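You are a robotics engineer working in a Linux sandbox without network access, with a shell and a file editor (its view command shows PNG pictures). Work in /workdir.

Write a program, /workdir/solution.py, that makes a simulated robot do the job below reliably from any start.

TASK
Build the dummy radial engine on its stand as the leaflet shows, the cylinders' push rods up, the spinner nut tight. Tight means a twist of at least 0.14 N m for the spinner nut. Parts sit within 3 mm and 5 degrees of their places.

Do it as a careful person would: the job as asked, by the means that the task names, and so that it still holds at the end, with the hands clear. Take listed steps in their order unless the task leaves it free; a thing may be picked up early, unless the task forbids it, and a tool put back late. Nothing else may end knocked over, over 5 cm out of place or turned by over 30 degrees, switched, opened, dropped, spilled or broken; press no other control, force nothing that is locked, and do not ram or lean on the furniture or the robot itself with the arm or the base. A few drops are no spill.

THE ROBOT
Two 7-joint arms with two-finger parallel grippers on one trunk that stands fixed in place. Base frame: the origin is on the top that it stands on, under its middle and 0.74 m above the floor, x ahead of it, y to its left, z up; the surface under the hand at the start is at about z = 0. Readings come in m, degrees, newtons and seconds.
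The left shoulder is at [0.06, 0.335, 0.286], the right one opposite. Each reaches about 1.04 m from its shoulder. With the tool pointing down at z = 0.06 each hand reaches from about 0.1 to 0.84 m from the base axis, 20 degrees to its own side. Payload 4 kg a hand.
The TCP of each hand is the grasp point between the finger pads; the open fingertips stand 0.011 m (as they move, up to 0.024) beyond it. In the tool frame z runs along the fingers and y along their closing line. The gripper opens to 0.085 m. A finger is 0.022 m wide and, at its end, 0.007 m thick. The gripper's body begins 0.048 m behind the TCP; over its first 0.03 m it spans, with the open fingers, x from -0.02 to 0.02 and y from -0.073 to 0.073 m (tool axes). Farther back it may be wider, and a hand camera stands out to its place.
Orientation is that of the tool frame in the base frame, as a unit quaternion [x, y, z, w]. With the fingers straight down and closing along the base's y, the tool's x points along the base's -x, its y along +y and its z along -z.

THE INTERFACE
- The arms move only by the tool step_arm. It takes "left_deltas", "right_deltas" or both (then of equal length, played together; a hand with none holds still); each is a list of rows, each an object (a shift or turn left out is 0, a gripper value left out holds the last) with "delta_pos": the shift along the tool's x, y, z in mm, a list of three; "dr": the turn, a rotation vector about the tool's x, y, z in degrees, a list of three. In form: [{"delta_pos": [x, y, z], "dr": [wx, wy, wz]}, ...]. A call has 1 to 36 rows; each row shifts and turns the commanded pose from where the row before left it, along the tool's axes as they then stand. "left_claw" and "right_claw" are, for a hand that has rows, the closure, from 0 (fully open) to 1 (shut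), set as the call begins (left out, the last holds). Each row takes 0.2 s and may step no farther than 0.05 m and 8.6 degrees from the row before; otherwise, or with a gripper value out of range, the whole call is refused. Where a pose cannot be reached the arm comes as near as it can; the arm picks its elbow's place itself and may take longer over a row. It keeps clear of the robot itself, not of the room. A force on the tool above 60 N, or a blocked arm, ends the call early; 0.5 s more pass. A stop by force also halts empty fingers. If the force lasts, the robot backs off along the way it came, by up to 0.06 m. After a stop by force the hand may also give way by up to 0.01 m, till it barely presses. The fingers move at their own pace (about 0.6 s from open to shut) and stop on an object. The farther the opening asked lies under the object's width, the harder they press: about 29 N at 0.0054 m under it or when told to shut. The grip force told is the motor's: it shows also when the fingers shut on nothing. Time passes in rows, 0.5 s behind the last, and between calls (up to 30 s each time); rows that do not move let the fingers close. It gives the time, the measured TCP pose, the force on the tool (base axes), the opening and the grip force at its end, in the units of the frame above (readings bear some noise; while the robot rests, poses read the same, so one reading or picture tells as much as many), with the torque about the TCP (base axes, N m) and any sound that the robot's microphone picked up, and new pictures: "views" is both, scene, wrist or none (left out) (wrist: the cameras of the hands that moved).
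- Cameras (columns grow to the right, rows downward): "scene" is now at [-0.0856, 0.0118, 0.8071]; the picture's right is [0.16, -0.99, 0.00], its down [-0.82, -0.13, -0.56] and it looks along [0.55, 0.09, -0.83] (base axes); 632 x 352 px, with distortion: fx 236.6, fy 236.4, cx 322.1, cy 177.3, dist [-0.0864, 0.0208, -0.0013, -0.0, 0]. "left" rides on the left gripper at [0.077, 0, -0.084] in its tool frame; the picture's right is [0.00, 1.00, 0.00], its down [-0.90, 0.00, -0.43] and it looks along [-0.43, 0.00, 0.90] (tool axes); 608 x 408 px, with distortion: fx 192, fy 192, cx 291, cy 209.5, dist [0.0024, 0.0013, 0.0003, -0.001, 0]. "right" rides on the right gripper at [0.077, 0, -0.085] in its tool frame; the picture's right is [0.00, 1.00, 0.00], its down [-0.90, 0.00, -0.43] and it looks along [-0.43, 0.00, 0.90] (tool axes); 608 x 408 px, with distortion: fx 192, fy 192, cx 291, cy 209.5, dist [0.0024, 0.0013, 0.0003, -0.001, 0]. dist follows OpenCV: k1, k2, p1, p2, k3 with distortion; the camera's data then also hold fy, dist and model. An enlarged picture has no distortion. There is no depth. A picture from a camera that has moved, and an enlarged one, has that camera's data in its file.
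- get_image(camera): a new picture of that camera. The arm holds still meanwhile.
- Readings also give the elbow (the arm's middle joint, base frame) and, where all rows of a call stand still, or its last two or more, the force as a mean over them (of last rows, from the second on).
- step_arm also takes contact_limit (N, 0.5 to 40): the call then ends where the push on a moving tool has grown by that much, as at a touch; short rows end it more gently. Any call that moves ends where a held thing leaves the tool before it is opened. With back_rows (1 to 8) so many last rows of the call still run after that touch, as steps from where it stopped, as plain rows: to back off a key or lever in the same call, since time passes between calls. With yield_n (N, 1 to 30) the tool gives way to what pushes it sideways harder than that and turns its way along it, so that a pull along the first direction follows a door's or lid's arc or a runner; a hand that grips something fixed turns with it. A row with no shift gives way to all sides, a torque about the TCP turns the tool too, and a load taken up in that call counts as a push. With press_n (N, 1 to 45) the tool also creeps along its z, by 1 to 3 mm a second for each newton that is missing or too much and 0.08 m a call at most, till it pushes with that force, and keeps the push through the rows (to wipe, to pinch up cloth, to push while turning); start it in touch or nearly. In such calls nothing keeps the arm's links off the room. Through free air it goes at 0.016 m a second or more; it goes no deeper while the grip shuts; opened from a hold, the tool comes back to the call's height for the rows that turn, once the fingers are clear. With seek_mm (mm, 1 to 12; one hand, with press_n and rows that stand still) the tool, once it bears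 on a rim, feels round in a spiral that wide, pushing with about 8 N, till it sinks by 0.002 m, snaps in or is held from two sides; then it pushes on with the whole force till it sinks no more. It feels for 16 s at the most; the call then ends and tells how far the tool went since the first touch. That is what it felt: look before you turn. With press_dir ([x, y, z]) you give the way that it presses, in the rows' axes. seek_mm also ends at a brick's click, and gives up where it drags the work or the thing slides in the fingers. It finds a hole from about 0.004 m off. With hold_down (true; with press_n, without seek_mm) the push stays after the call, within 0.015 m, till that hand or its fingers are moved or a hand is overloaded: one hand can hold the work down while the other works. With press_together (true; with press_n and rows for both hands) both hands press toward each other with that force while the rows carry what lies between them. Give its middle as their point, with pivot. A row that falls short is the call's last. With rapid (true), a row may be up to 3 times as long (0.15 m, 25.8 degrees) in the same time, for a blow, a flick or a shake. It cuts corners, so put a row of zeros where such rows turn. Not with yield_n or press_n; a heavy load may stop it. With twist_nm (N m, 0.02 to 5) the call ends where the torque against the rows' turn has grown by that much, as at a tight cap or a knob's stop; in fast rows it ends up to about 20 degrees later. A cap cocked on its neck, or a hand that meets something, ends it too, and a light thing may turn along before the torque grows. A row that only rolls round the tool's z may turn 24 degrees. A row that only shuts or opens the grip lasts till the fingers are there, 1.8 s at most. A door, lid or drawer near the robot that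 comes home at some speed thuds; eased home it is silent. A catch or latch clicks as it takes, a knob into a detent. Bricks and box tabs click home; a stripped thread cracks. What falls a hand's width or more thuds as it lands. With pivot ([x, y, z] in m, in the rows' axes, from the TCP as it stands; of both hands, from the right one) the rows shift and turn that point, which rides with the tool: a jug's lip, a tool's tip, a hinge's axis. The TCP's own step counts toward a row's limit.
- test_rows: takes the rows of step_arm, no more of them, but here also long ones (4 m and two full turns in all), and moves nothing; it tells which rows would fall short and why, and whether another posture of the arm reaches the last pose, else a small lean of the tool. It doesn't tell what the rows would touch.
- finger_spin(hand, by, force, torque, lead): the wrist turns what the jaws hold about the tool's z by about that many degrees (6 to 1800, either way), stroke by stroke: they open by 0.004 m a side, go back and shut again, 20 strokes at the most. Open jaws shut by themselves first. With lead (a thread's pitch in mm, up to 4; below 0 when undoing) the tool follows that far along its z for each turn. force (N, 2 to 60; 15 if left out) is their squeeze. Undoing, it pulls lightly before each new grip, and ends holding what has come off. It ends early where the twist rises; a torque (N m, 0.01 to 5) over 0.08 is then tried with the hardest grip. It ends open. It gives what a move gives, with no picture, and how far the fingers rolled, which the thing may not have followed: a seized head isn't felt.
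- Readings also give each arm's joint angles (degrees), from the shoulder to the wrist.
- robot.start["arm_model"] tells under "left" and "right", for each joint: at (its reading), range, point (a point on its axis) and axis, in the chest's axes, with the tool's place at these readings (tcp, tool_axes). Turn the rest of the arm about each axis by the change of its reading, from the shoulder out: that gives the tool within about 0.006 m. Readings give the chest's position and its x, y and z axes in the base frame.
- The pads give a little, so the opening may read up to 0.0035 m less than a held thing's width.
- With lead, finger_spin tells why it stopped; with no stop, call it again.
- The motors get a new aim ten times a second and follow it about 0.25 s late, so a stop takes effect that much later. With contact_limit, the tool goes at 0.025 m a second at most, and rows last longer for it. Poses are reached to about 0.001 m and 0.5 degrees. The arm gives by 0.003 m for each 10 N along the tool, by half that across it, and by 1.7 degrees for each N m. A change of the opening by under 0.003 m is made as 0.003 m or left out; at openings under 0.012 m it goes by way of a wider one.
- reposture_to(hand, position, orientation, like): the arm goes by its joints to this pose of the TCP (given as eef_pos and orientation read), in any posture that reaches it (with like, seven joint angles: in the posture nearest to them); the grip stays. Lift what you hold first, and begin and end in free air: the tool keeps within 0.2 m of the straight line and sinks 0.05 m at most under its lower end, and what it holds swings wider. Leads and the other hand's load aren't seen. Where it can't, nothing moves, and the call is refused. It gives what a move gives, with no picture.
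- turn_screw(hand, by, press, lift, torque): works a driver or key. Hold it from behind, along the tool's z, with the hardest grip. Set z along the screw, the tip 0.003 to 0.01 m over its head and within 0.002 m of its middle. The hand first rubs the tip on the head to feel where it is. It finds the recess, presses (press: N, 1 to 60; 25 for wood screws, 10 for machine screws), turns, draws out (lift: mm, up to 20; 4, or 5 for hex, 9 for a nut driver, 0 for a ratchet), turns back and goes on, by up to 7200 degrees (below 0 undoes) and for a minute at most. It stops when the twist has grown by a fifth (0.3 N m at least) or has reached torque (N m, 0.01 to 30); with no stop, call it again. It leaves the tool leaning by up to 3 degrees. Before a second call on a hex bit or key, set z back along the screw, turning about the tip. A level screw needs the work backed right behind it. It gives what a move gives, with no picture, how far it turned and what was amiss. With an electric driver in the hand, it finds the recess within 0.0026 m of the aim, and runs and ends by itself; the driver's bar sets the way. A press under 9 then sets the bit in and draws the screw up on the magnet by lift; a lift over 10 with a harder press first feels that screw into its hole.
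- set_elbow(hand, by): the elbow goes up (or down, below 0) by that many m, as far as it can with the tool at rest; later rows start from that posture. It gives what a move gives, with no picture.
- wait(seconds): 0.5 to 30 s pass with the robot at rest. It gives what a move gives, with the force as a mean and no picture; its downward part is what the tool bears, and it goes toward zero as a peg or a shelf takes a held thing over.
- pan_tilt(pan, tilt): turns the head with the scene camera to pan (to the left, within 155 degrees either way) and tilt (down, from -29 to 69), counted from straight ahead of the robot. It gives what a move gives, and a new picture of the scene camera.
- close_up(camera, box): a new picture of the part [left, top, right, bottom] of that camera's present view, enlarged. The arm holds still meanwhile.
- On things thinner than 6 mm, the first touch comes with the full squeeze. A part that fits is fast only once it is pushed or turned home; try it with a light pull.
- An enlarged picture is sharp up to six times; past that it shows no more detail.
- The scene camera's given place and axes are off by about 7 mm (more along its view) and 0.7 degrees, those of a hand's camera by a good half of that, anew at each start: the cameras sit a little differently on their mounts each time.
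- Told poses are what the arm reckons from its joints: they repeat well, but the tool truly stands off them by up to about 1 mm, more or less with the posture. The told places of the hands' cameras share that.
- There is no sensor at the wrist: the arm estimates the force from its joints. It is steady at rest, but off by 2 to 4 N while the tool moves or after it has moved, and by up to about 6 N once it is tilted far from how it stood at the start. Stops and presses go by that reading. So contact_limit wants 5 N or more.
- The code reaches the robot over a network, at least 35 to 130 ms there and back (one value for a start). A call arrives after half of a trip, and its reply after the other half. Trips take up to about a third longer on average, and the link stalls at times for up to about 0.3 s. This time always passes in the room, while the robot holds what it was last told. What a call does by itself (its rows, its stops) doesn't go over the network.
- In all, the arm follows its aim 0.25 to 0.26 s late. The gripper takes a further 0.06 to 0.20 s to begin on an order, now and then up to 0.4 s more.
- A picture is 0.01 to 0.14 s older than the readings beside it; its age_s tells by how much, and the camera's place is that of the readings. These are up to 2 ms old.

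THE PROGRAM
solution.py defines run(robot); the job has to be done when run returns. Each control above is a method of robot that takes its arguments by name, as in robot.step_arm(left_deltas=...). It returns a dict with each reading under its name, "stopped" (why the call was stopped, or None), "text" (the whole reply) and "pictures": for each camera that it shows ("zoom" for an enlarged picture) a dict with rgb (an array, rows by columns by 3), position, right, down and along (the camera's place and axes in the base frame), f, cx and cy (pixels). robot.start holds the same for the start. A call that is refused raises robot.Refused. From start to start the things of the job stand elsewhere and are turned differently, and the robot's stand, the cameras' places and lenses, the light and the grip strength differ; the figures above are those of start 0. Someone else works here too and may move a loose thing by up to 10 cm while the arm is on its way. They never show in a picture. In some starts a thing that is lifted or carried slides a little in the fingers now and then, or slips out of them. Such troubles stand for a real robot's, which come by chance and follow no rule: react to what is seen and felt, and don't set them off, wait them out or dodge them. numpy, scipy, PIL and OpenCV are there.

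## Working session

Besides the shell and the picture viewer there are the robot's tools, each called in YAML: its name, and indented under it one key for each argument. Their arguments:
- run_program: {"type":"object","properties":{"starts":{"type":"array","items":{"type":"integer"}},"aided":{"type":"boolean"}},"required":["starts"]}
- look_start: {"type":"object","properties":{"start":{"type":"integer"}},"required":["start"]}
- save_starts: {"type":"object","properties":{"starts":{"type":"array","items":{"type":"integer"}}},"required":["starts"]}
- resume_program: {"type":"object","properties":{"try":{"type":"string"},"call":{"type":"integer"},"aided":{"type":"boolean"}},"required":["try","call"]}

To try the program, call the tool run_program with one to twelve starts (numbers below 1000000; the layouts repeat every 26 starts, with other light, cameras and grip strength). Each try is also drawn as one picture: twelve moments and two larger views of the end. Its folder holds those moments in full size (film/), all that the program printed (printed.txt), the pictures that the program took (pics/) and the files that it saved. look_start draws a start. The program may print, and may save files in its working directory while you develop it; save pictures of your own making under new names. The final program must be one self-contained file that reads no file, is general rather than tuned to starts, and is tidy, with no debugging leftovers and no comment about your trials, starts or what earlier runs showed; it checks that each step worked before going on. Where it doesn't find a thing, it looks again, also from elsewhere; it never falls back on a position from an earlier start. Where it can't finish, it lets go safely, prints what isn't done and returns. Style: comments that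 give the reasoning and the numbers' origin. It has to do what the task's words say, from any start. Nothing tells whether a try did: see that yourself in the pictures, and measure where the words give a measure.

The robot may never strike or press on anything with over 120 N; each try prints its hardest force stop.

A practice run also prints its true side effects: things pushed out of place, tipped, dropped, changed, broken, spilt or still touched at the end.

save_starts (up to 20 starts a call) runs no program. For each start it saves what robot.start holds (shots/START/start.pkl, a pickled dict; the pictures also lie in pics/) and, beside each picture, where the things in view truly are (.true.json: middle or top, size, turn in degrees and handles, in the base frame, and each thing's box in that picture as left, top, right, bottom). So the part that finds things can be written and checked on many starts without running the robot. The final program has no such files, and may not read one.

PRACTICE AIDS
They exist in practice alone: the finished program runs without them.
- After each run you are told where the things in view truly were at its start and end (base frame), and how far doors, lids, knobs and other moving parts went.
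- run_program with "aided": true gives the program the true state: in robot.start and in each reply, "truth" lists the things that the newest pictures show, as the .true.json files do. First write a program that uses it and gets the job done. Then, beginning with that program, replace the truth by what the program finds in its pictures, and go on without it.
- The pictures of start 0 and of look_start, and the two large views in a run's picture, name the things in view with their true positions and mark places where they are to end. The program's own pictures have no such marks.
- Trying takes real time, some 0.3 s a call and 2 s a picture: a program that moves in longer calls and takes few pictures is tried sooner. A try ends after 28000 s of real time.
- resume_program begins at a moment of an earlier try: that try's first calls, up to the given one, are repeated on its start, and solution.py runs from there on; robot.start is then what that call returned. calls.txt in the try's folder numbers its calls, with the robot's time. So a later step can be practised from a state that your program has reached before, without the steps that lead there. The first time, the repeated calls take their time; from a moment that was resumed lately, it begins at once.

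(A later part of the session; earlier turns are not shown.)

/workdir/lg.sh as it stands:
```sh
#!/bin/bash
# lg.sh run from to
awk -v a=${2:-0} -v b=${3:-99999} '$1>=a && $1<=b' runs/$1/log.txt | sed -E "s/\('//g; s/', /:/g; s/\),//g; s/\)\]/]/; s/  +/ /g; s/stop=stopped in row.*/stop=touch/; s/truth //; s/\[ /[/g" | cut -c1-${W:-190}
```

run_program:
  starts: [362,363,376,377,381,383,384,368,371,372,373,378]
  aided: true

```text
start 362: the program ran to its end; ended at 573 s after 312 calls; force stops 0; side effects: radial hub on the floor; picture: runs/046_start362/film.png
truly, at the start (base frame, m): finned cylinder middle [0.698, 0.254, 0.015], turned 92.0 degrees; finned cylinder middle [0.836, 0.273, 0.015], turned 122.0 degrees; finned cylinder middle [0.509, 0.044, 0.015], turned -155.0 degrees; finned cylinder middle [0.602, 0.218, 0.015], turned 75.0 degrees; finned cylinder middle [0.488, 0.251, 0.015], turned 145.0 degrees; finned cylinder middle [0.683, 0.122, 0.015], turned 50.0 degrees; finned cylinder middle [0.779, 0.124, 0.015], turned 177.0 degrees; crankcase cover middle [0.088, 0.161, 0.015], turned -62.0 degrees; ignition ring middle [-0.004, 0.241, 0.005], turned -179.0 degrees; drive hub middle [0.27, 0.259, 0.006], turned -62.0 degrees; wooden propeller middle [0.481, 0.352, 0.006], turned 6.0 degrees; propeller washer middle [0.232, 0.144, 0.016], turned -145.0 degrees; spinner nut middle [0.285, 0.365, 0.013], turned 93.0 degrees; leaflet middle [0.371, -0.136, 0.133], turned 175.0 degrees
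truly, at the end (base frame, m): finned cylinder middle [0.374, 0.21, 0.059], turned 116.0 degrees; finned cylinder middle [0.446, 0.12, 0.059], turned -39.0 degrees; finned cylinder middle [0.355, 0.121, 0.059], turned -142.0 degrees; finned cylinder middle [0.425, 0.209, 0.059], turned 64.0 degrees; finned cylinder middle [0.343, 0.17, 0.059], turned 168.0 degrees; finned cylinder middle [0.457, 0.17, 0.059], turned 13.0 degrees; finned cylinder middle [0.4, 0.098, 0.059], turned -90.0 degrees; crankcase cover middle [0.4, 0.157, 0.083], turned -62.0 degrees; ignition ring middle [0.399, 0.156, 0.087], turned -179.0 degrees; wooden propeller middle [0.481, 0.352, 0.006], turned 6.0 degrees; propeller washer middle [0.232, 0.144, 0.016], turned -145.0 degrees; spinner nut middle [0.285, 0.365, 0.013], turned 93.0 degrees
Setback: the drive hub slipped out.
Not finished: no drive hub can be found and reached. Still to be fitted: drive hub, propeller, washer, spinner nut.

start 363: the program ran to its end; ended at 459 s after 274 calls; force stops 0; side effects: none; picture: runs/046_start363/film.png
truly, at the start (base frame, m): finned cylinder middle [0.671, 0.39, 0.015], turned 34.0 degrees; finned cylinder middle [0.833, 0.377, 0.015], turned -17.0 degrees; finned cylinder middle [0.527, 0.37, 0.015], turned -48.0 degrees; finned cylinder middle [0.622, 0.147, 0.015], turned -31.0 degrees; finned cylinder middle [0.324, 0.243, 0.015], turned 152.0 degrees; finned cylinder middle [0.705, 0.209, 0.015], turned 174.0 degrees; finned cylinder middle [0.89, 0.158, 0.015], turned -120.0 degrees; crankcase cover middle [0.32, 0.14, 0.015], turned 164.0 degrees; ignition ring middle [0.112, 0.222, 0.005], turned -128.0 degrees; drive hub middle [0.513, 0.103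, 0.006], turned -4.0 degrees; wooden propeller middle [0.367, 0.33, 0.006], turned 166.0 degrees; propeller washer middle [0.226, 0.19, 0.016], turned -174.0 degrees; spinner nut middle [0.211, 0.366, 0.013], turned -151.0 degrees; leaflet middle [0.395, -0.067, 0.133], turned 169.0 degrees; washer peg middle [0.226, 0.19, 0.011], turned -174.0 degrees
truly, at the end (base frame, m): finned cylinder middle [0.475, 0.259, 0.059], turned 64.0 degrees; finned cylinder middle [0.45, 0.149, 0.059], turned -90.0 degrees; finned cylinder middle [0.496, 0.17, 0.059], turned -39.0 degrees; finned cylinder middle [0.507, 0.22, 0.059], turned 13.0 degrees; finned cylinder middle [0.393, 0.22, 0.059], turned 167.0 degrees; finned cylinder middle [0.404, 0.17, 0.059], turned -142.0 degrees; finned cylinder middle [0.96, 0.136, 0.014], turned -119.0 degrees; crankcase cover middle [0.32, 0.14, 0.015], turned 164.0 degrees; ignition ring middle [0.112, 0.222, 0.005], turned -128.0 degrees; drive hub middle [0.63, 0.27, 0.006], turned 16.0 degrees; wooden propeller middle [0.367, 0.33, 0.006], turned 166.0 degrees; propeller washer middle [0.226, 0.19, 0.016], turned -174.0 degrees; spinner nut middle [0.211, 0.366, 0.013], turned -151.0 degrees
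Setback: the cylinder slipped out.
Setback: the cylinder slipped out.
Not finished: no cylinder can be found and reached. Still to be fitted: cylinder, cover, ignition ring, drive hub, propeller, washer, spinner nut.

start 376: the program ran to its end; ended at 1030 s after 491 calls; force stops 0; side effects: none; picture: runs/046_start376/film.png
truly, at the start (base frame, m): finned cylinder middle [0.263, -0.409, 0.015], turned 163.0 degrees; finned cylinder middle [0.154, -0.384, 0.015], turned 172.0 degrees; finned cylinder middle [0.317, -0.319, 0.015], turned 94.0 degrees; finned cylinder middle [0.19, -0.132, 0.015], turned 2.0 degrees; finned cylinder middle [0.16, -0.239, 0.015], turned -41.0 degrees; finned cylinder middle [0.32, -0.119, 0.015], turned 55.0 degrees; finned cylinder middle [0.245, -0.315, 0.015], turned 48.0 degrees; crankcase cover middle [0.835, -0.279, 0.015], turned -49.0 degrees; ignition ring middle [0.635, -0.253, 0.005], turned 25.0 degrees; drive hub middle [0.434, -0.088, 0.006], turned 73.0 degrees; wooden propeller middle [0.519, -0.382, 0.006], turned 10.0 degrees; propeller washer middle [0.723, -0.335, 0.016], turned 2.0 degrees; spinner nut middle [0.374, -0.289, 0.013], turned 88.0 degrees; leaflet middle [0.511, 0.076, 0.133], turned -9.0 degrees
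truly, at the end (base frame, m): finned cylinder middle [0.394, -0.22, 0.059], turned -167.0 degrees; finned cylinder middle [0.425, -0.26, 0.059], turned -116.0 degrees; finned cylinder middle [0.404, -0.171, 0.059], turned 142.0 degrees; finned cylinder middle [0.507, -0.22, 0.059], turned -13.0 degrees; finned cylinder middle [0.475, -0.259, 0.059], turned -65.0 degrees; finned cylinder middle [0.495, -0.171, 0.059], turned 39.0 degrees; finned cylinder middle [0.45, -0.148, 0.059], turned 90.0 degrees; crankcase cover middle [0.45, -0.207, 0.083], turned -47.0 degrees; ignition ring middle [0.449, -0.207, 0.087], turned 25.0 degrees; drive hub middle [0.45, -0.207, 0.104], turned 51.0 degrees; wooden propeller middle [0.45, -0.207, 0.116], turned -1.0 degrees; propeller washer middle [0.45, -0.207, 0.124], turned 2.0 degrees; spinner nut middle [0.45, -0.207, 0.143], turned 105.0 degrees
The engine is built and its nut is tight.

start 377: the program ran to its end; ended at 1006 s after 490 calls; force stops 0; side effects: none; picture: runs/046_start377/film.png
truly, at the start (base frame, m): finned cylinder middle [0.39, -0.32, 0.015], turned -7.0 degrees; finned cylinder middle [0.193, -0.113, 0.015], turned -163.0 degrees; finned cylinder middle [0.158, -0.362, 0.015], turned -120.0 degrees; finned cylinder middle [0.042, -0.185, 0.015], turned -73.0 degrees; finned cylinder middle [0.338, -0.394, 0.015], turned -170.0 degrees; finned cylinder middle [0.323, -0.223, 0.015], turned 78.0 degrees; finned cylinder middle [0.124, -0.245, 0.015], turned -116.0 degrees; crankcase cover middle [0.658, -0.161, 0.015], turned -149.0 degrees; ignition ring middle [0.898, -0.38, 0.005], turned -106.0 degrees; drive hub middle [0.246, -0.282, 0.006], turned 111.0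 degrees; wooden propeller middle [0.644, -0.392, 0.006], turned -2.0 degrees; propeller washer middle [0.615, -0.322, 0.016], turned -10.0 degrees; spinner nut middle [0.796, -0.121, 0.013], turned 153.0 degrees; leaflet middle [0.533, 0.075, 0.133], turned -18.0 degrees
truly, at the end (base frame, m): finned cylinder middle [0.507, -0.22, 0.059], turned -13.0 degrees; finned cylinder middle [0.393, -0.22, 0.059], turned -167.0 degrees; finned cylinder middle [0.495, -0.171, 0.059], turned 39.0 degrees; finned cylinder middle [0.475, -0.259, 0.059], turned -64.0 degrees; finned cylinder middle [0.405, -0.171, 0.059], turned 142.0 degrees; finned cylinder middle [0.45, -0.148, 0.059], turned 90.0 degrees; finned cylinder middle [0.425, -0.259, 0.059], turned -115.0 degrees; crankcase cover middle [0.45, -0.207, 0.083], turned -149.0 degrees; ignition ring middle [0.45, -0.207, 0.087], turned -107.0 degrees; drive hub middle [0.45, -0.207, 0.104], turned 112.0 degrees; wooden propeller middle [0.45, -0.207, 0.116], turned 0.0 degrees; propeller washer middle [0.45, -0.207, 0.124], turned -10.0 degrees; spinner nut middle [0.45, -0.207, 0.143], turned 109.0 degrees
The engine is built and its nut is tight.

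start 381: the program ran to its end; ended at 869 s after 403 calls; force stops 0; side effects: none; picture: runs/046_start381/film.png
truly, at the start (base frame, m): finned cylinder middle [0.495, -0.312, 0.015], turned 92.0 degrees; finned cylinder middle [0.312, -0.256, 0.015], turned -56.0 degrees; finned cylinder middle [0.179, -0.3, 0.015], turned -131.0 degrees; finned cylinder middle [0.112, -0.061, 0.015], turned -143.0 degrees; finned cylinder middle [0.177, -0.367, 0.015], turned 7.0 degrees; finned cylinder middle [0.14, -0.14, 0.015], turned -92.0 degrees; finned cylinder middle [0.248, -0.165, 0.015], turned 105.0 degrees; crankcase cover middle [0.756, -0.411, 0.015], turned -33.0 degrees; ignition ring middle [0.634, -0.247, 0.005], turned -2.0 degrees; drive hub middle [0.529, -0.091, 0.006], turned 128.0 degrees; wooden propeller middle [0.495, -0.401, 0.006], turned 8.0 degrees; propeller washer middle [0.75, -0.273, 0.016], turned -9.0 degrees; spinner nut middle [0.789, -0.148, 0.013], turned -101.0 degrees; leaflet middle [0.421, 0.059, 0.133], turned 5.0 degrees
truly, at the end (base frame, m): finned cylinder middle [0.45, -0.149, 0.059], turned 90.0 degrees; finned cylinder middle [0.475, -0.26, 0.059], turned -65.0 degrees; finned cylinder middle [0.507, -0.22, 0.059], turned -13.0 degrees; finned cylinder middle [0.393, -0.22, 0.059], turned -167.0 degrees; finned cylinder middle [0.496, -0.171, 0.059], turned 38.0 degrees; finned cylinder middle [0.425, -0.26, 0.059], turned -116.0 degrees; finned cylinder middle [0.404, -0.171, 0.059], turned 141.0 degrees; crankcase cover middle [0.45, -0.207, 0.083], turned -33.0 degrees; ignition ring middle [0.451, -0.207, 0.087], turned -1.0 degrees; drive hub middle [0.45, -0.207, 0.104],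 turned 128.0 degrees; wooden propeller middle [0.45, -0.207, 0.116], turned 0.0 degrees; propeller washer middle [0.45, -0.207, 0.124], turned -10.0 degrees; spinner nut middle [0.45, -0.207, 0.143], turned 126.0 degrees
The engine is built and its nut is tight.

start 383: the program ran to its end; ended at 959 s after 463 calls; force stops 0; side effects: none; picture: runs/046_start383/film.png
truly, at the start (base frame, m): finned cylinder middle [0.355, -0.283, 0.015], turned -17.0 degrees; finned cylinder middle [0.154, -0.265, 0.015], turned -141.0 degrees; finned cylinder middle [0.071, -0.101, 0.015], turned -156.0 degrees; finned cylinder middle [0.24, -0.083, 0.015], turned 162.0 degrees; finned cylinder middle [0.243, -0.162, 0.015], turned 111.0 degrees; finned cylinder middle [0.259, -0.382, 0.015], turned 94.0 degrees; finned cylinder middle [0.15, -0.183, 0.015], turned 106.0 degrees; crankcase cover middle [0.843, -0.33, 0.015], turned -172.0 degrees; ignition ring middle [0.794, -0.096, 0.005], turned -177.0 degrees; drive hub middle [0.744, -0.363, 0.006], turned 96.0 degrees; wooden propeller middle [0.467, -0.356, 0.006], turned -179.0 degrees; propeller washer middle [0.644, -0.396, 0.016], turned -35.0 degrees; spinner nut middle [0.672, -0.128, 0.013], turned 22.0 degrees; leaflet middle [0.445, 0.084, 0.133], turned 9.0 degrees
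truly, at the end (base frame, m): finned cylinder middle [0.507, -0.22, 0.059], turned -13.0 degrees; finned cylinder middle [0.424, -0.26, 0.059], turned -116.0 degrees; finned cylinder middle [0.393, -0.22, 0.059], turned -167.0 degrees; finned cylinder middle [0.404, -0.171, 0.059], turned 142.0 degrees; finned cylinder middle [0.45, -0.149, 0.059], turned 90.0 degrees; finned cylinder middle [0.496, -0.171, 0.059], turned 39.0 degrees; finned cylinder middle [0.475, -0.26, 0.059], turned -65.0 degrees; crankcase cover middle [0.45, -0.207, 0.083], turned -171.0 degrees; ignition ring middle [0.45, -0.207, 0.087], turned -178.0 degrees; drive hub middle [0.45, -0.207, 0.104], turned 95.0 degrees; wooden propeller middle [0.45, -0.207, 0.116], turned 153.0 degrees; propeller washer middle [0.45, -0.207, 0.124], turned -69.0 degrees; spinner nut middle [0.45, -0.207, 0.143], turned 107.0 degrees
Setback: the cylinder slipped out.
Not finished: the propeller has turned under the nut. Still to be fitted: nothing.

start 384: the program ran to its end; ended at 910 s after 446 calls; force stops 0; side effects: none; picture: runs/046_start384/film.png
truly, at the start (base frame, m): finned cylinder middle [0.21, -0.041, 0.015], turned 153.0 degrees; finned cylinder middle [-0.027, -0.197, 0.015], turned -94.0 degrees; finned cylinder middle [0.255, -0.174, 0.015], turned 91.0 degrees; finned cylinder middle [0.103, -0.166, 0.015], turned -178.0 degrees; finned cylinder middle [0.255, -0.318, 0.015], turned 158.0 degrees; finned cylinder middle [0.367, -0.297, 0.015], turned -30.0 degrees; finned cylinder middle [0.179, -0.247, 0.015], turned 112.0 degrees; crankcase cover middle [0.584, -0.101, 0.015], turned -8.0 degrees; ignition ring middle [0.785, -0.233, 0.005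], turned -127.0 degrees; drive hub middle [0.586, -0.176, 0.006], turned 65.0 degrees; wooden propeller middle [0.438, -0.365, 0.006], turned 0.0 degrees; propeller washer middle [0.677, -0.261, 0.016], turned -25.0 degrees; spinner nut middle [0.713, -0.085, 0.013], turned -46.0 degrees; leaflet middle [0.499, 0.109, 0.133], turned -14.0 degrees; washer peg middle [0.677, -0.261, 0.011], turned -25.0 degrees
truly, at the end (base frame, m): finned cylinder middle [0.354, -0.12, 0.059], turned 142.0 degrees; finned cylinder middle [0.425, -0.209, 0.059], turned -64.0 degrees; finned cylinder middle [0.4, -0.099, 0.059], turned 90.0 degrees; finned cylinder middle [0.375, -0.209, 0.059], turned -116.0 degrees; finned cylinder middle [0.343, -0.17, 0.059], turned -167.0 degrees; finned cylinder middle [0.457, -0.17, 0.059], turned -13.0 degrees; finned cylinder middle [0.445, -0.121, 0.059], turned 39.0 degrees; crankcase cover middle [0.4, -0.157, 0.083], turned -9.0 degrees; ignition ring middle [0.4, -0.157, 0.087], turned -127.0 degrees; drive hub middle [0.4, -0.157, 0.104], turned 64.0 degrees; wooden propeller middle [0.4, -0.157, 0.116], turned 1.0 degrees; propeller washer middle [0.4, -0.157, 0.124], turned -26.0 degrees; spinner nut middle [0.4, -0.157, 0.143], turned -72.0 degrees
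The engine is built and its nut is tight.

start 368: the program ran to its end; ended at 1013 s after 432 calls; force stops 0; side effects: none; picture: runs/046_start368/film.png
truly, at the start (base frame, m): finned cylinder middle [0.533, 0.276, 0.015], turned -97.0 degrees; finned cylinder middle [0.674, 0.285, 0.015], turned 154.0 degrees; finned cylinder middle [0.549, 0.076, 0.015], turned -123.0 degrees; finned cylinder middle [0.762, 0.098, 0.015], turned 97.0 degrees; finned cylinder middle [0.78, 0.249, 0.015], turned 30.0 degrees; finned cylinder middle [0.596, 0.31, 0.015], turned -64.0 degrees; finned cylinder middle [0.64, 0.085, 0.015], turned 10.0 degrees; crankcase cover middle [0.172, 0.132, 0.015], turned 40.0 degrees; ignition ring middle [0.069, 0.228, 0.005], turned -107.0 degrees; drive hub middle [0.02, 0.127, 0.006], turned 132.0 degrees; wooden propeller middle [0.359, 0.269, 0.006], turned 166.0 degrees; propeller washer middle [0.198, 0.321, 0.016], turned -159.0 degrees; spinner nut middle [0.289, 0.18, 0.013], turned 144.0 degrees; leaflet middle [0.4, -0.113, 0.133], turned 179.0 degrees; washer peg middle [0.198, 0.321, 0.011], turned -159.0 degrees
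truly, at the end (base frame, m): finned cylinder middle [0.4, 0.099, 0.059], turned -91.0 degrees; finned cylinder middle [0.343, 0.17, 0.059], turned 167.0 degrees; finned cylinder middle [0.354, 0.121, 0.059], turned -142.0 degrees; finned cylinder middle [0.375, 0.209, 0.059], turned 116.0 degrees; finned cylinder middle [0.426, 0.209, 0.059], turned 64.0 degrees; finned cylinder middle [0.445, 0.12, 0.059], turned -39.0 degrees; finned cylinder middle [0.457, 0.17, 0.059], turned 13.0 degrees; crankcase cover middle [0.4, 0.157, 0.083], turned 42.0 degrees; ignition ring middle [0.401, 0.157, 0.087], turned -106.0 degrees; drive hub middle [0.4, 0.157, 0.104], turned 131.0 degrees; wooden propeller middle [0.4, 0.157, 0.116], turned 180.0 degrees; propeller washer middle [0.4, 0.157, 0.124], turned -160.0 degrees; spinner nut middle [0.4, 0.157, 0.143], turned 83.0 degrees
The engine is built and its nut is tight.

start 371: the program ran to its end; ended at 971 s after 455 calls; force stops 0; side effects: none; picture: runs/046_start371/film.png
truly, at the start (base frame, m): finned cylinder middle [0.601, 0.268, 0.015], turned 140.0 degrees; finned cylinder middle [0.693, 0.344, 0.015], turned 40.0 degrees; finned cylinder middle [0.701, 0.029, 0.015], turned -37.0 degrees; finned cylinder middle [0.685, 0.147, 0.015], turned 152.0 degrees; finned cylinder middle [0.532, 0.172, 0.015], turned -148.0 degrees; finned cylinder middle [0.446, 0.27, 0.015], turned -34.0 degrees; finned cylinder middle [0.61, 0.107, 0.015], turned 75.0 degrees; crankcase cover middle [-0.051, 0.2, 0.015], turned -3.0 degrees; ignition ring middle [0.07, 0.238, 0.005], turned -150.0 degrees; drive hub middle [0.213, 0.245, 0.006], turned -143.0 degrees; wooden propeller middle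 [0.291, 0.169, 0.006], turned -96.0 degrees; propeller washer middle [0.273, 0.346, 0.016], turned 159.0 degrees; spinner nut middle [0.352, 0.363, 0.013], turned 141.0 degrees; leaflet middle [0.404, -0.097, 0.133], turned 176.0 degrees; washer peg middle [0.273, 0.346, 0.011], turned 159.0 degrees
truly, at the end (base frame, m): finned cylinder middle [0.343, 0.17, 0.059], turned 167.0 degrees; finned cylinder middle [0.425, 0.21, 0.059], turned 65.0 degrees; finned cylinder middle [0.446, 0.121, 0.059], turned -38.0 degrees; finned cylinder middle [0.4, 0.098, 0.059], turned -89.0 degrees; finned cylinder middle [0.354, 0.12, 0.059], turned -141.0 degrees; finned cylinder middle [0.457, 0.17, 0.059], turned 13.0 degrees; finned cylinder middle [0.375, 0.209, 0.059], turned 116.0 degrees; crankcase cover middle [0.4, 0.157, 0.083], turned -2.0 degrees; ignition ring middle [0.4, 0.157, 0.087], turned -150.0 degrees; drive hub middle [0.4, 0.157, 0.104], turned -143.0 degrees; wooden propeller middle [0.4, 0.157, 0.116], turned -179.0 degrees; propeller washer middle [0.4, 0.157, 0.124], turned 157.0 degrees; spinner nut middle [0.4, 0.157, 0.143], turned 77.0 degrees
Setback: the spinner nut slipped out.
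Setback: the spinner nut slipped out.
Setback: the spinner nut slipped out.
The engine is built and its nut is tight.

start 372: the program ran to its end; ended at 986 s after 468 calls; force stops 0; side effects: none; picture: runs/046_start372/film.png
truly, at the start (base frame, m): finned cylinder middle [0.712, 0.342, 0.015], turned 36.0 degrees; finned cylinder middle [0.543, 0.25, 0.015], turned 19.0 degrees; finned cylinder middle [0.741, 0.199, 0.015], turned -169.0 degrees; finned cylinder middle [0.636, 0.245, 0.015], turned -155.0 degrees; finned cylinder middle [0.509, 0.08, 0.015], turned -169.0 degrees; finned cylinder middle [0.636, 0.136, 0.015], turned -87.0 degrees; finned cylinder middle [0.539, 0.148, 0.015], turned 96.0 degrees; crankcase cover middle [0.147, 0.159, 0.015], turned 11.0 degrees; ignition ring middle [-0.038, 0.285, 0.005], turned -165.0 degrees; drive hub middle [0.247, 0.036, 0.006], turned -34.0 degrees; wooden propeller middle [0.371, 0.311, 0.006], turned -5.0 degrees; propeller washer middle [0.171, 0.337, 0.016], turned -164.0 degrees; spinner nut middle [0.286, 0.13, 0.013], turned -172.0 degrees; leaflet middle [0.523, -0.114, 0.133], turned 171.0 degrees; washer peg middle [0.171, 0.337, 0.011], turned -164.0 degrees
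truly, at the end (base frame, m): finned cylinder middle [0.445, 0.12, 0.059], turned -39.0 degrees; finned cylinder middle [0.457, 0.169, 0.059], turned 12.0 degrees; finned cylinder middle [0.375, 0.209, 0.059], turned 115.0 degrees; finned cylinder middle [0.354, 0.121, 0.059], turned -142.0 degrees; finned cylinder middle [0.343, 0.17, 0.059], turned 167.0 degrees; finned cylinder middle [0.4, 0.098, 0.059], turned -90.0 degrees; finned cylinder middle [0.426, 0.209, 0.059], turned 64.0 degrees; crankcase cover middle [0.4, 0.157, 0.083], turned 8.0 degrees; ignition ring middle [0.399, 0.156, 0.087], turned -165.0 degrees; drive hub middle [0.4, 0.157, 0.104], turned -37.0 degrees; wooden propeller middle [0.4, 0.157, 0.116], turned 1.0 degrees; propeller washer middle [0.4, 0.157, 0.124], turned -158.0 degrees; spinner nut middle [0.4, 0.157, 0.143], turned 139.0 degrees
Setback: the cylinder slipped out.
Setback: the fingers missed the cylinder.
The engine is built and its nut is tight.

start 373: the program ran to its end; ended at 912 s after 422 calls; force stops 0; side effects: none; picture: runs/046_start373/film.png
truly, at the start (base frame, m): finned cylinder middle [0.571, 0.159, 0.015], turned -112.0 degrees; finned cylinder middle [0.674, 0.265, 0.015], turned 118.0 degrees; finned cylinder middle [0.681, 0.035, 0.015], turned -159.0 degrees; finned cylinder middle [0.7, 0.177, 0.015], turned -144.0 degrees; finned cylinder middle [0.578, 0.339, 0.015], turned 157.0 degrees; finned cylinder middle [0.501, 0.105, 0.015], turned -114.0 degrees; finned cylinder middle [0.408, 0.173, 0.015], turned -97.0 degrees; crankcase cover middle [0.071, 0.142, 0.015], turned -175.0 degrees; ignition ring middle [-0.049, 0.321, 0.005], turned 49.0 degrees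; drive hub middle [0.217, 0.056, 0.006], turned -124.0 degrees; wooden propeller middle [0.236, 0.295, 0.006], turned 159.0 degrees; propeller washer middle [0.075, 0.249, 0.016], turned -180.0 degrees; spinner nut middle [0.152, 0.138, 0.013], turned -9.0 degrees; leaflet middle [0.37, -0.126, 0.133], turned -177.0 degrees
truly, at the end (base frame, m): finned cylinder middle [0.346, 0.121, 0.059], turned -39.0 degrees; finned cylinder middle [0.326, 0.21, 0.059], turned 64.0 degrees; finned cylinder middle [0.254, 0.121, 0.059], turned -141.0 degrees; finned cylinder middle [0.243, 0.17, 0.059], turned 167.0 degrees; finned cylinder middle [0.275, 0.21, 0.059], turned 116.0 degrees; finned cylinder middle [0.357, 0.17, 0.059], turned 13.0 degrees; finned cylinder middle [0.3, 0.098, 0.059], turned -90.0 degrees; crankcase cover middle [0.3, 0.157, 0.083], turned -177.0 degrees; ignition ring middle [0.3, 0.157, 0.087], turned 79.0 degrees; drive hub middle [0.3, 0.157, 0.104], turned -128.0 degrees; wooden propeller middle [0.3, 0.157, 0.116], turned 179.0 degrees; propeller washer middle [0.3, 0.157, 0.124], turned -145.0 degrees; spinner nut middle [0.3, 0.157, 0.143], turned 108.0 degrees
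Setback: the fingers missed the cylinder.
The engine is built and its nut is tight.

start 378: the program ran to its end; ended at 1007 s after 420 calls; force stops 0; side effects: none; picture: runs/046_start378/film.png
truly, at the start (base frame, m): finned cylinder middle [0.665, 0.181, 0.015], turned 166.0 degrees; finned cylinder middle [0.681, 0.358, 0.015], turned 24.0 degrees; finned cylinder middle [0.548, 0.221, 0.015], turned 133.0 degrees; finned cylinder middle [0.48, 0.306, 0.015], turned 81.0 degrees; finned cylinder middle [0.573, 0.115, 0.015], turned -122.0 degrees; finned cylinder middle [0.716, -0.078, 0.015], turned 130.0 degrees; finned cylinder middle [0.793, 0.287, 0.015], turned 101.0 degrees; crankcase cover middle [0.043, 0.179, 0.015], turned -172.0 degrees; ignition ring middle [0.19, 0.216, 0.005], turned 103.0 degrees; drive hub middle [0.547, 0.32, 0.006], turned 126.0 degrees; wooden propeller middle [0.332, 0.333, 0.006], turned -12.0 degrees; propeller washer middle [0.151, 0.138, 0.016], turned 159.0 degrees; spinner nut middle [0.289, 0.156, 0.013], turned -66.0 degrees; leaflet middle [0.389, -0.122, 0.133], turned 174.0 degrees; washer peg middle [0.151, 0.138, 0.011], turned 159.0 degrees
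truly, at the end (base frame, m): finned cylinder middle [0.343, 0.17, 0.059], turned 167.0 degrees; finned cylinder middle [0.457, 0.17, 0.059], turned 13.0 degrees; finned cylinder middle [0.374, 0.21, 0.059], turned 116.0 degrees; finned cylinder middle [0.425, 0.21, 0.059], turned 65.0 degrees; finned cylinder middle [0.354, 0.121, 0.059], turned -141.0 degrees; finned cylinder middle [0.4, 0.098, 0.059], turned -90.0 degrees; finned cylinder middle [0.445, 0.121, 0.059], turned -38.0 degrees; crankcase cover middle [0.4, 0.157, 0.083], turned -168.0 degrees; ignition ring middle [0.402, 0.157, 0.087], turned 101.0 degrees; drive hub middle [0.4, 0.157, 0.104], turned 127.0 degrees; wooden propeller middle [0.4, 0.157, 0.116], turned 0.0 degrees; propeller washer middle [0.4, 0.157, 0.124], turned 154.0 degrees; spinner nut middle [0.4, 0.157, 0.143], turned 79.0 degrees
The engine is built and its nut is tight.
```

```bash
cd /workdir; echo == 362; W=260 ./lg.sh 046_start362 395 470 | grep -v "glide margin" | tail -22; echo == 363; W=260 ./lg.sh 046_start363 290 470 | grep -v "glide margin"| cut -c1-230; echo == 383; W=200 ./lg.sh 046_start383 640 970 | grep -v "glide margin"
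```

```text
== 362
412 held 57 cover 1.28 [[-0.42 -0. -0.53] [-0. -0.09 -0. ]] w=30.0 crankcas d=[0.2 0.4 -0.1] yaw -62.0 tilt 0
415 caught 56.8
422 ! step_arm stopped in row 3 (left hand): it sank and bears again, or is held from two sides; the commanded pose is now the measured one None [(array([0.4 , 0.154, 0.167] array([0.4 , 0.156, 0.111] 0.03, 'cover']
423 depth [[0.46 0.09 0.61] [-1.19 0.07 -0.11]] [-1.9 -0.2 7.7] True
426 FITTED 58 cover 0.88 [[0. 0.17 0.87] [-0.14 0.03 0.01]] crankcas d=[-0.5 0.4 -0.5] yaw -62.0 tilt 0
427 PLAN ignition ring left [-0.006 0.24 0.005] span 46 leans [30.] open 62 cost 44 
439 survey 59 1
439 found 60 ignition ring yaw -0 up 1.00 m 2.79 [-0.004 0.241 0.005] [ign:3.81 ign:3.45] ignition d=[0. -0.1 0. ] yaw -179.0 tilt 0
446 shut z=26.1 off=[[0.08 0.53 0.36] [0.07 0.14 -0.04]] F=[0.8 -1.8 1. ] w=44.4 stop=None
455 held 61 ignition ring 1.48 [[0.73 -0.06 -0.9 ] [-0. -0.07 -0. ]] w=44.4 ignition d=[-0.4 -0. 0.6] yaw -179.0 tilt 0
459 depth [[-0.05 -0.45 0.97] [-0.07 0.04 -0.15]] [-0.6 -0.6 6.9] True
462 FITTED 62 ignition ring 0.96 [[-1.07 -1.24 0.92] [-0.06 0.07 0.03]] ignition d=[0.5 1.4 -0.5] yaw -179.0 tilt 0
463 PLAN drive hub left [0.269 0.259 0.006] span 26 leans [15.] open 42 cost 29 
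== 363
290 PLAN cylinder left [0.833 0.377 0.015] span 26 leans [15.] open 42 cost 30 
297 survey 49 1
297 found 50 cylinder yaw -18 up 1.00 m 2.39 [0.833 0.377 0.015] [cyl:3.44 cyl:3.1 spi:2.11] finned c d=[0.4 0.2 0.4] yaw -17.0 tilt 0
304 shut z=31.2 off=[[0.15 -0.03 -0.34] [0.04 0.11 -0.2 ]] F=[-0.1 -1. 0.6] w=26.0 stop=None
312 held 51 cylinder 1.34 [[-0.26 0.07 -0.63] [0.05 -0.38 -0.33]] w=26.0 finned c d=[0.3 0.6 -0.1] yaw -90.0 tilt 0
318 depth [[-0.56 0.17 0.41] [-0.13 0.09 -0.1 ]] [0.9 -0.2 7. ] True
321 FITTED 52 cylinder 0.8 [[-0.33 0.56 0.72] [0.54 0.06 -0.65]] finned c d=[0. -0.4 0.3] yaw -90.0 tilt 0
322 PLAN cylinder left [0.892 0.156 0.015] span 63 leans [30.] open 79 cost 126 fetch 
328 survey 53 1
328 found 54 cylinder yaw -120 up 1.00 m 2.32 [0.891 0.158 0.015] [cyl:3.37 cyl:3.06 spi:2.04] finned c d=[0.6 -0.3 0.4] yaw -120.0 tilt 0
336 shut z=26.5 off=[[0.37 -0.03 -0.22] [0.02 -0.15 -0.01]] F=[0. -0.8 0.2] w=63.1 stop=None
338 ! step_arm stopped in row 5 (left hand): the held thing left the tool; the commanded pose is now the measured one None [(array([0.886, 0.16 , 0.026] array([0.886, 0.16 , 0.106] 0.0, 'cylinder']
338 PRINT Setback: the cylinder slipped out.
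344 survey 55 2
344 found 56 cylinder yaw -87 up -0.00 m 2.16 [0.92 0.131 0.013] [cyl:2.91 cyl:2.67 cyl:2.41] finned c d=[0.7 0. -0.2] yaw -86.0 tilt 90
344 found 57 None [1.113 0.108 0.012] [] wing str d=[-7.1 -36.9 -38. ] yaw -180.0 tilt 0
344 PLAN cylinder left [0.92 0.131 0.013] span 63 leans [45. 45.] open 79 cost 260 fetch 
355 survey 58 1
355 found 59 cylinder yaw -86 up -0.00 m 2.38 [0.92 0.132 0.013] [cyl:3.43 cyl:2.68 cov:1.85] finned c d=[0.6 0.8 -0.1] yaw -86.0 tilt 90
362 shut z=22.6 off=[[-0.13 -0.17 -0.15] [0.04 -0.08 0.01]] F=[-0.2 -1. -0.2] w=63.1 stop=None
364 ! step_arm stopped in row 4 (left hand): the held thing left the tool; the commanded pose is now the measured one None [(array([0.912, 0.131, 0.023] array([0.912, 0.132, 0.102] 0.023, 'cylinder']
364 PRINT Setback: the cylinder slipped out.
371 survey 60 2
371 found 61 None [1.121 0.092 0.012] [] wing str d=[1.2 -53. -38. ] yaw -180.0 tilt 0
371 found 62 None [1.12 -0.083 0.012] [cov:1.57 cov:1.38 cyl:1.34] long win d=[101.8 -89.5 -5. ] yaw 180.0 tilt 0
381 survey 63 1
381 found 64 cylinder yaw -116 up -0.00 m 1.83 [0.962 0.133 0.013] [cyl:2.58 cyl:2.44 cyl:2.42] finned c d=[1.5 -3.1 -1.1] yaw -119.0 tilt 177
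388 survey 65 3
388 found 66 None [1.136 0.097 0.012] [] wing str d=[15.8 -48. -38. ] yaw -180.0 tilt 0
388 found 67 None [1.119 -0.081 0.012] [cov:1.69 cov:1.46 cyl:1.43] long win d=[100.7 -87.9 -5. ] yaw 180.0 tilt 0
398 head 0.55 [13.4 -1.3 0. ]
398 survey 68 0
405 survey 69 0
410 survey 70 4
410 found 71 None [1.126 0.089 0.012] [] finned c d=[166. -46.7 -2. ] yaw -119.0 tilt 177
410 found 72 drive hub yaw -0 up 1.00 m 1.51 [1.211 0.135 0.006] [dri:2.41 spi:2.29 spi:2.18] finned c d=[250.8 -0.7 -8. ] yaw -119.0 tilt 177
410 found 73 None [1.119 -0.083 0.012] [cov:1.66 cyl:1.48 cov:1.48] finned c d=[159.2 -218.9 -2. ] yaw -119.0 tilt 177
410 found 74 None [1.28 0.131 0.012] [] finned c d=[319.7 -5.1 -2. ] yaw -119.0 tilt 177
423 survey 75 0
430 survey 76 0
440 survey 77 5
440 found 78 None [1.12 -0.078 0.012] [cov:1.59 cov:1.55 cyl:1.49] finned c d=[159.6 -214.1 -2. ] yaw -119.0 tilt 177
440 found 79 None [1.123 0.1 0.012] [] finned c d=[163.3 -36. -2. ] yaw -119.0 tilt 177
440 found 80 None [1.255 -0.063 0.012] [cyl:1.8 cyl:1.78 cov:1.74] finned c d=[294.8 -198.5 -2. ] yaw -119.0 tilt 177
440 found 81 None [1.216 -0.332 0.012] [] finned c d=[256.2 -467.6 -2. ] yaw -119.0 tilt 177
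440 found 82 None [1.278 0.132 0.012] [] finned c d=[318. -3.8 -2. ] yaw -119.0 tilt 177
440 PRINT Not finished: no cylinder can be found and reached. Still to be fitted: cylinder, cover, ignition ring, drive hub, propeller, washer, spinner nut.
== 383
645 shut z=27.2 off=[[-0.15 0.04 0.12] [-0.14 0.08 0.01]] F=[2.8 -0.5 0.3] w=26.0 stop=None
660 held 91 spinner nut 1.35 [[-0.19 -0.1 -0.09] [0. -0.03 -0. ]] w=26.0 spinner d=[1.7 -2.2 -0. ] yaw -108.0 tilt 98
663 set down z=33.5 off=[[0. 0. 0.] [-0. -0. -0.]] F=[1.7 -1.5 0.7] w=23.9 stop=touch
668 survey 92 1
668 found 93 spinner nut yaw 79 up -0.16 m 2.05 [0.655 -0.168 0.013] [spi:2.95 spi:2.48 spi:2.21] spinner d=[1.9 -0.9 0.7] yaw -41.0 tilt 99
668 PLAN spinner nut right [0.655 -0.168 0.013] span 26 leans [60. -39.] open 42 cost 133 fetch 
674 survey 94 1
674 found 95 spinner nut yaw 79 up -0.16 m 2.42 [0.655 -0.169 0.013] [spi:3.47 spi:3.1 spi:2.9] spinner d=[1.6 -1.6 0.7] yaw -41.0 tilt 99
681 shut z=23.4 off=[[-0.06 0.37 -0.23] [-0.24 0.13 0.1 ]] F=[2.6 -0.3 -0.5] w=25.2 stop=None
694 held 96 spinner nut 1.44 [[-0.54 0.07 -0.27] [0. -0.03 -0. ]] w=25.2 spinner d=[1.2 -0.8 0.6] yaw 109.0 tilt 0
697 set down z=29.9 off=[[-2.05 0.4 -1.61] [0.14 -0.14 0.25]] F=[-0.6 -2.1 1.1] w=25.2 stop=None
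699 PLAN spinner nut right [0.66 -0.15 0.016] span 26 leans [0.] open 42 cost 13 
704 survey 97 1
704 found 98 spinner nut yaw -56 up 1.00 m 2.11 [0.662 -0.151 0.017] [spi:3.16 spi:2.82 spi:2.16] spinner d=[1.9 -0.8 -0.5] yaw 109.0 tilt 0
710 shut z=26.5 off=[[0.09 -0.11 0.53] [0.16 0.05 0.01]] F=[2.4 0.9 0.3] w=25.2 stop=None
717 held 99 spinner nut 1.34 [[-0.77 -0.09 -0.31] [0.01 -0.01 -0. ]] w=24.8 spinner d=[1.7 -1.9 -1. ] yaw 104.0 tilt 0
719 caught 12.9
737 depth [[0.65 -0.2 6.07] [0.13 0.21 1.44]] [-2.5 -4.7 10.5] True
801 spin 0.14 None 720.0
804 square 1 1.22 wooden p d=[1.3 0.7 -6.5] yaw -179.0 tilt 0
874 spin 0.14 None 890.0
923 ! finger_spin the twist at the wrist rose to the torque asked for None []
923 spin 0.14 the twist at the wrist rose to the torque asked for 373.0
934 ! finger_spin the twist at the wrist rose to the torque asked for None []
934 spin 0.22000000000000003 the twist at the wrist rose to the torque asked for 1.0
946 ! finger_spin the twist at the wrist rose to the torque asked for None []
946 spin 0.16 the twist at the wrist rose to the torque asked for 0.0
948 FITTED 100 spinner nut 0.92 [[-0.31 0.37 0.75] [0.18 -0.26 -0. ]] spinner d=[1.3 -0.3 -1. ] yaw 107.0 tilt 0
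949 square -27 1.35 wooden p d=[1.3 -0.3 -6.5] yaw 153.0 tilt 0
949 PRINT Not finished: the propeller has turned under the nut. Still to be fitted: nothing.
```

```bash
cd /workdir && echo == 362; W=260 ./lg.sh 046_start362 463 520 | grep -v "glide margin" | head -22; grep -A12 -B2 ' 47[0-9]\.' runs/046_start362/calls.txt | head -30 | paste - - -; echo; grep -h -E "caught|depth|spin |square" runs/04[2-6]*/log.txt | awk '/spin 0.14 None 720/{print p2; print p1} {p2=p1; p1=$0} /spin 0.14|square/{print}' | cut -c1-90 | tail -150 | awk '/depth/{printf "\n%s %s%s%s%s | ", c,$3,$4,$5,$6; c=""} /caught/{c="CAUGHT"} /spin/{printf "%s ", $NF} /square/{printf "sq%s ", $3}'
```

```text
== 362
463 PLAN drive hub left [0.269 0.259 0.006] span 26 leans [15.] open 42 cost 29 
482 survey 63 1
482 found 64 drive hub yaw -0 up 1.00 m 2.78 [0.27 0.258 0.006] [dri:3.83 dri:3.47 spi:2.38] drive hu d=[0.3 -0.6 -0. ] yaw -62.0 tilt 0
488 shut z=27.6 off=[[-0.15 -0.11 0.4 ] [-0.12 0.15 0.07]] F=[-0.1 -3.8 1. ] w=25.2 stop=None
493 ! reposture_to stopped (left hand): the held thing left the tool; the commanded pose is now the measured one None [(array([0.27 , 0.255, 0.149] array([0.319, 0.216, 0.181] 0.0, 'drive hub']
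493 PRINT Setback: the drive hub slipped out.
499 survey 65 0
516 survey 66 0

720.0 sq-12 sq0 780.0 476.0 sq0 sq0 sq-87 sq1 sq1 
 [[-0.321.018.23][ | 720.0 sq88 sq0 980.0 286.0 sq0 sq-1 sq-7 sq-1 sq-1 
 [[0.82-0.078.65] | 720.0 sq6 sq0 780.0 483.0 sq-1 sq0 sq-6 sq0 sq0 
 [[-0.060.278.15][-0.08 | 720.0 sq6 sq0 940.0 333.0 sq0 sq1 sq-19 sq0 sq0 
 [[0.08-0.28.23] | 720.0 sq20 sq0 780.0 509.0 sq0 sq1 sq-6 sq0 sq0 
 [[-0.060.528.37][-0.21 | 720.0 sq6 sq0 780.0 501.0 sq-1 sq-1 
 [[-1.53-0.294.57][-0.11 | 
 [[-0.580.616.69][-0.16 | 720.0 sq-1 750.0 516.0 sq-1 sq-1 
 [[-0.070.385.56][-0.21 | 
 [[-0.710.718.53][ | 720.0 sq-1 890.0 389.0 sq-1 sq0 
 [[-0.19-0.184.92][ | 
 [[-0.630.478.66][ | 720.0 sq1 820.0 450.0 sq1 sq1 
 [[-0.150.234.75][-0.06 | 
 [[-1.120.058.34][-0.2 | 720.0 sq0 930.0 322.0 sq0 sq-1 
 [[-0.010.45.14][-0.02 | 
 [[-0.46-0.628.28][-0.01 | 720.0 sq-1 790.0 476.0 sq-1 sq0 
 [[0.22-0.215.79] | 
 [[-0.720.397.55][ | 720.0 sq-1 850.0 410.0 sq-1 sq2 sq0 
 [[-0.39-0.395.86][ | 
 [[-0.1-0.768.19][-0.2 | 720.0 sq-1 880.0 399.0 sq-1 sq0 
 [[1.46-0.475.25] | 
 [[-0.290.958.15][ | 720.0 sq0 910.0 322.0 sq-1 sq0 
 [[0.19-0.224.94] | 
 [[0.360.137.62][ | 720.0 sq-1 890.0 373.0 sq-1 sq1 
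CAUGHT [[0.65-0.26.07] | 720.0 sq1 890.0 373.0 sq-27 sq1 
 [[-0.03-0.555.15][0.22 | 
 [[-0.090.318.21][-0.24 | 720.0 sq1 860.0 398.0 sq1 
```

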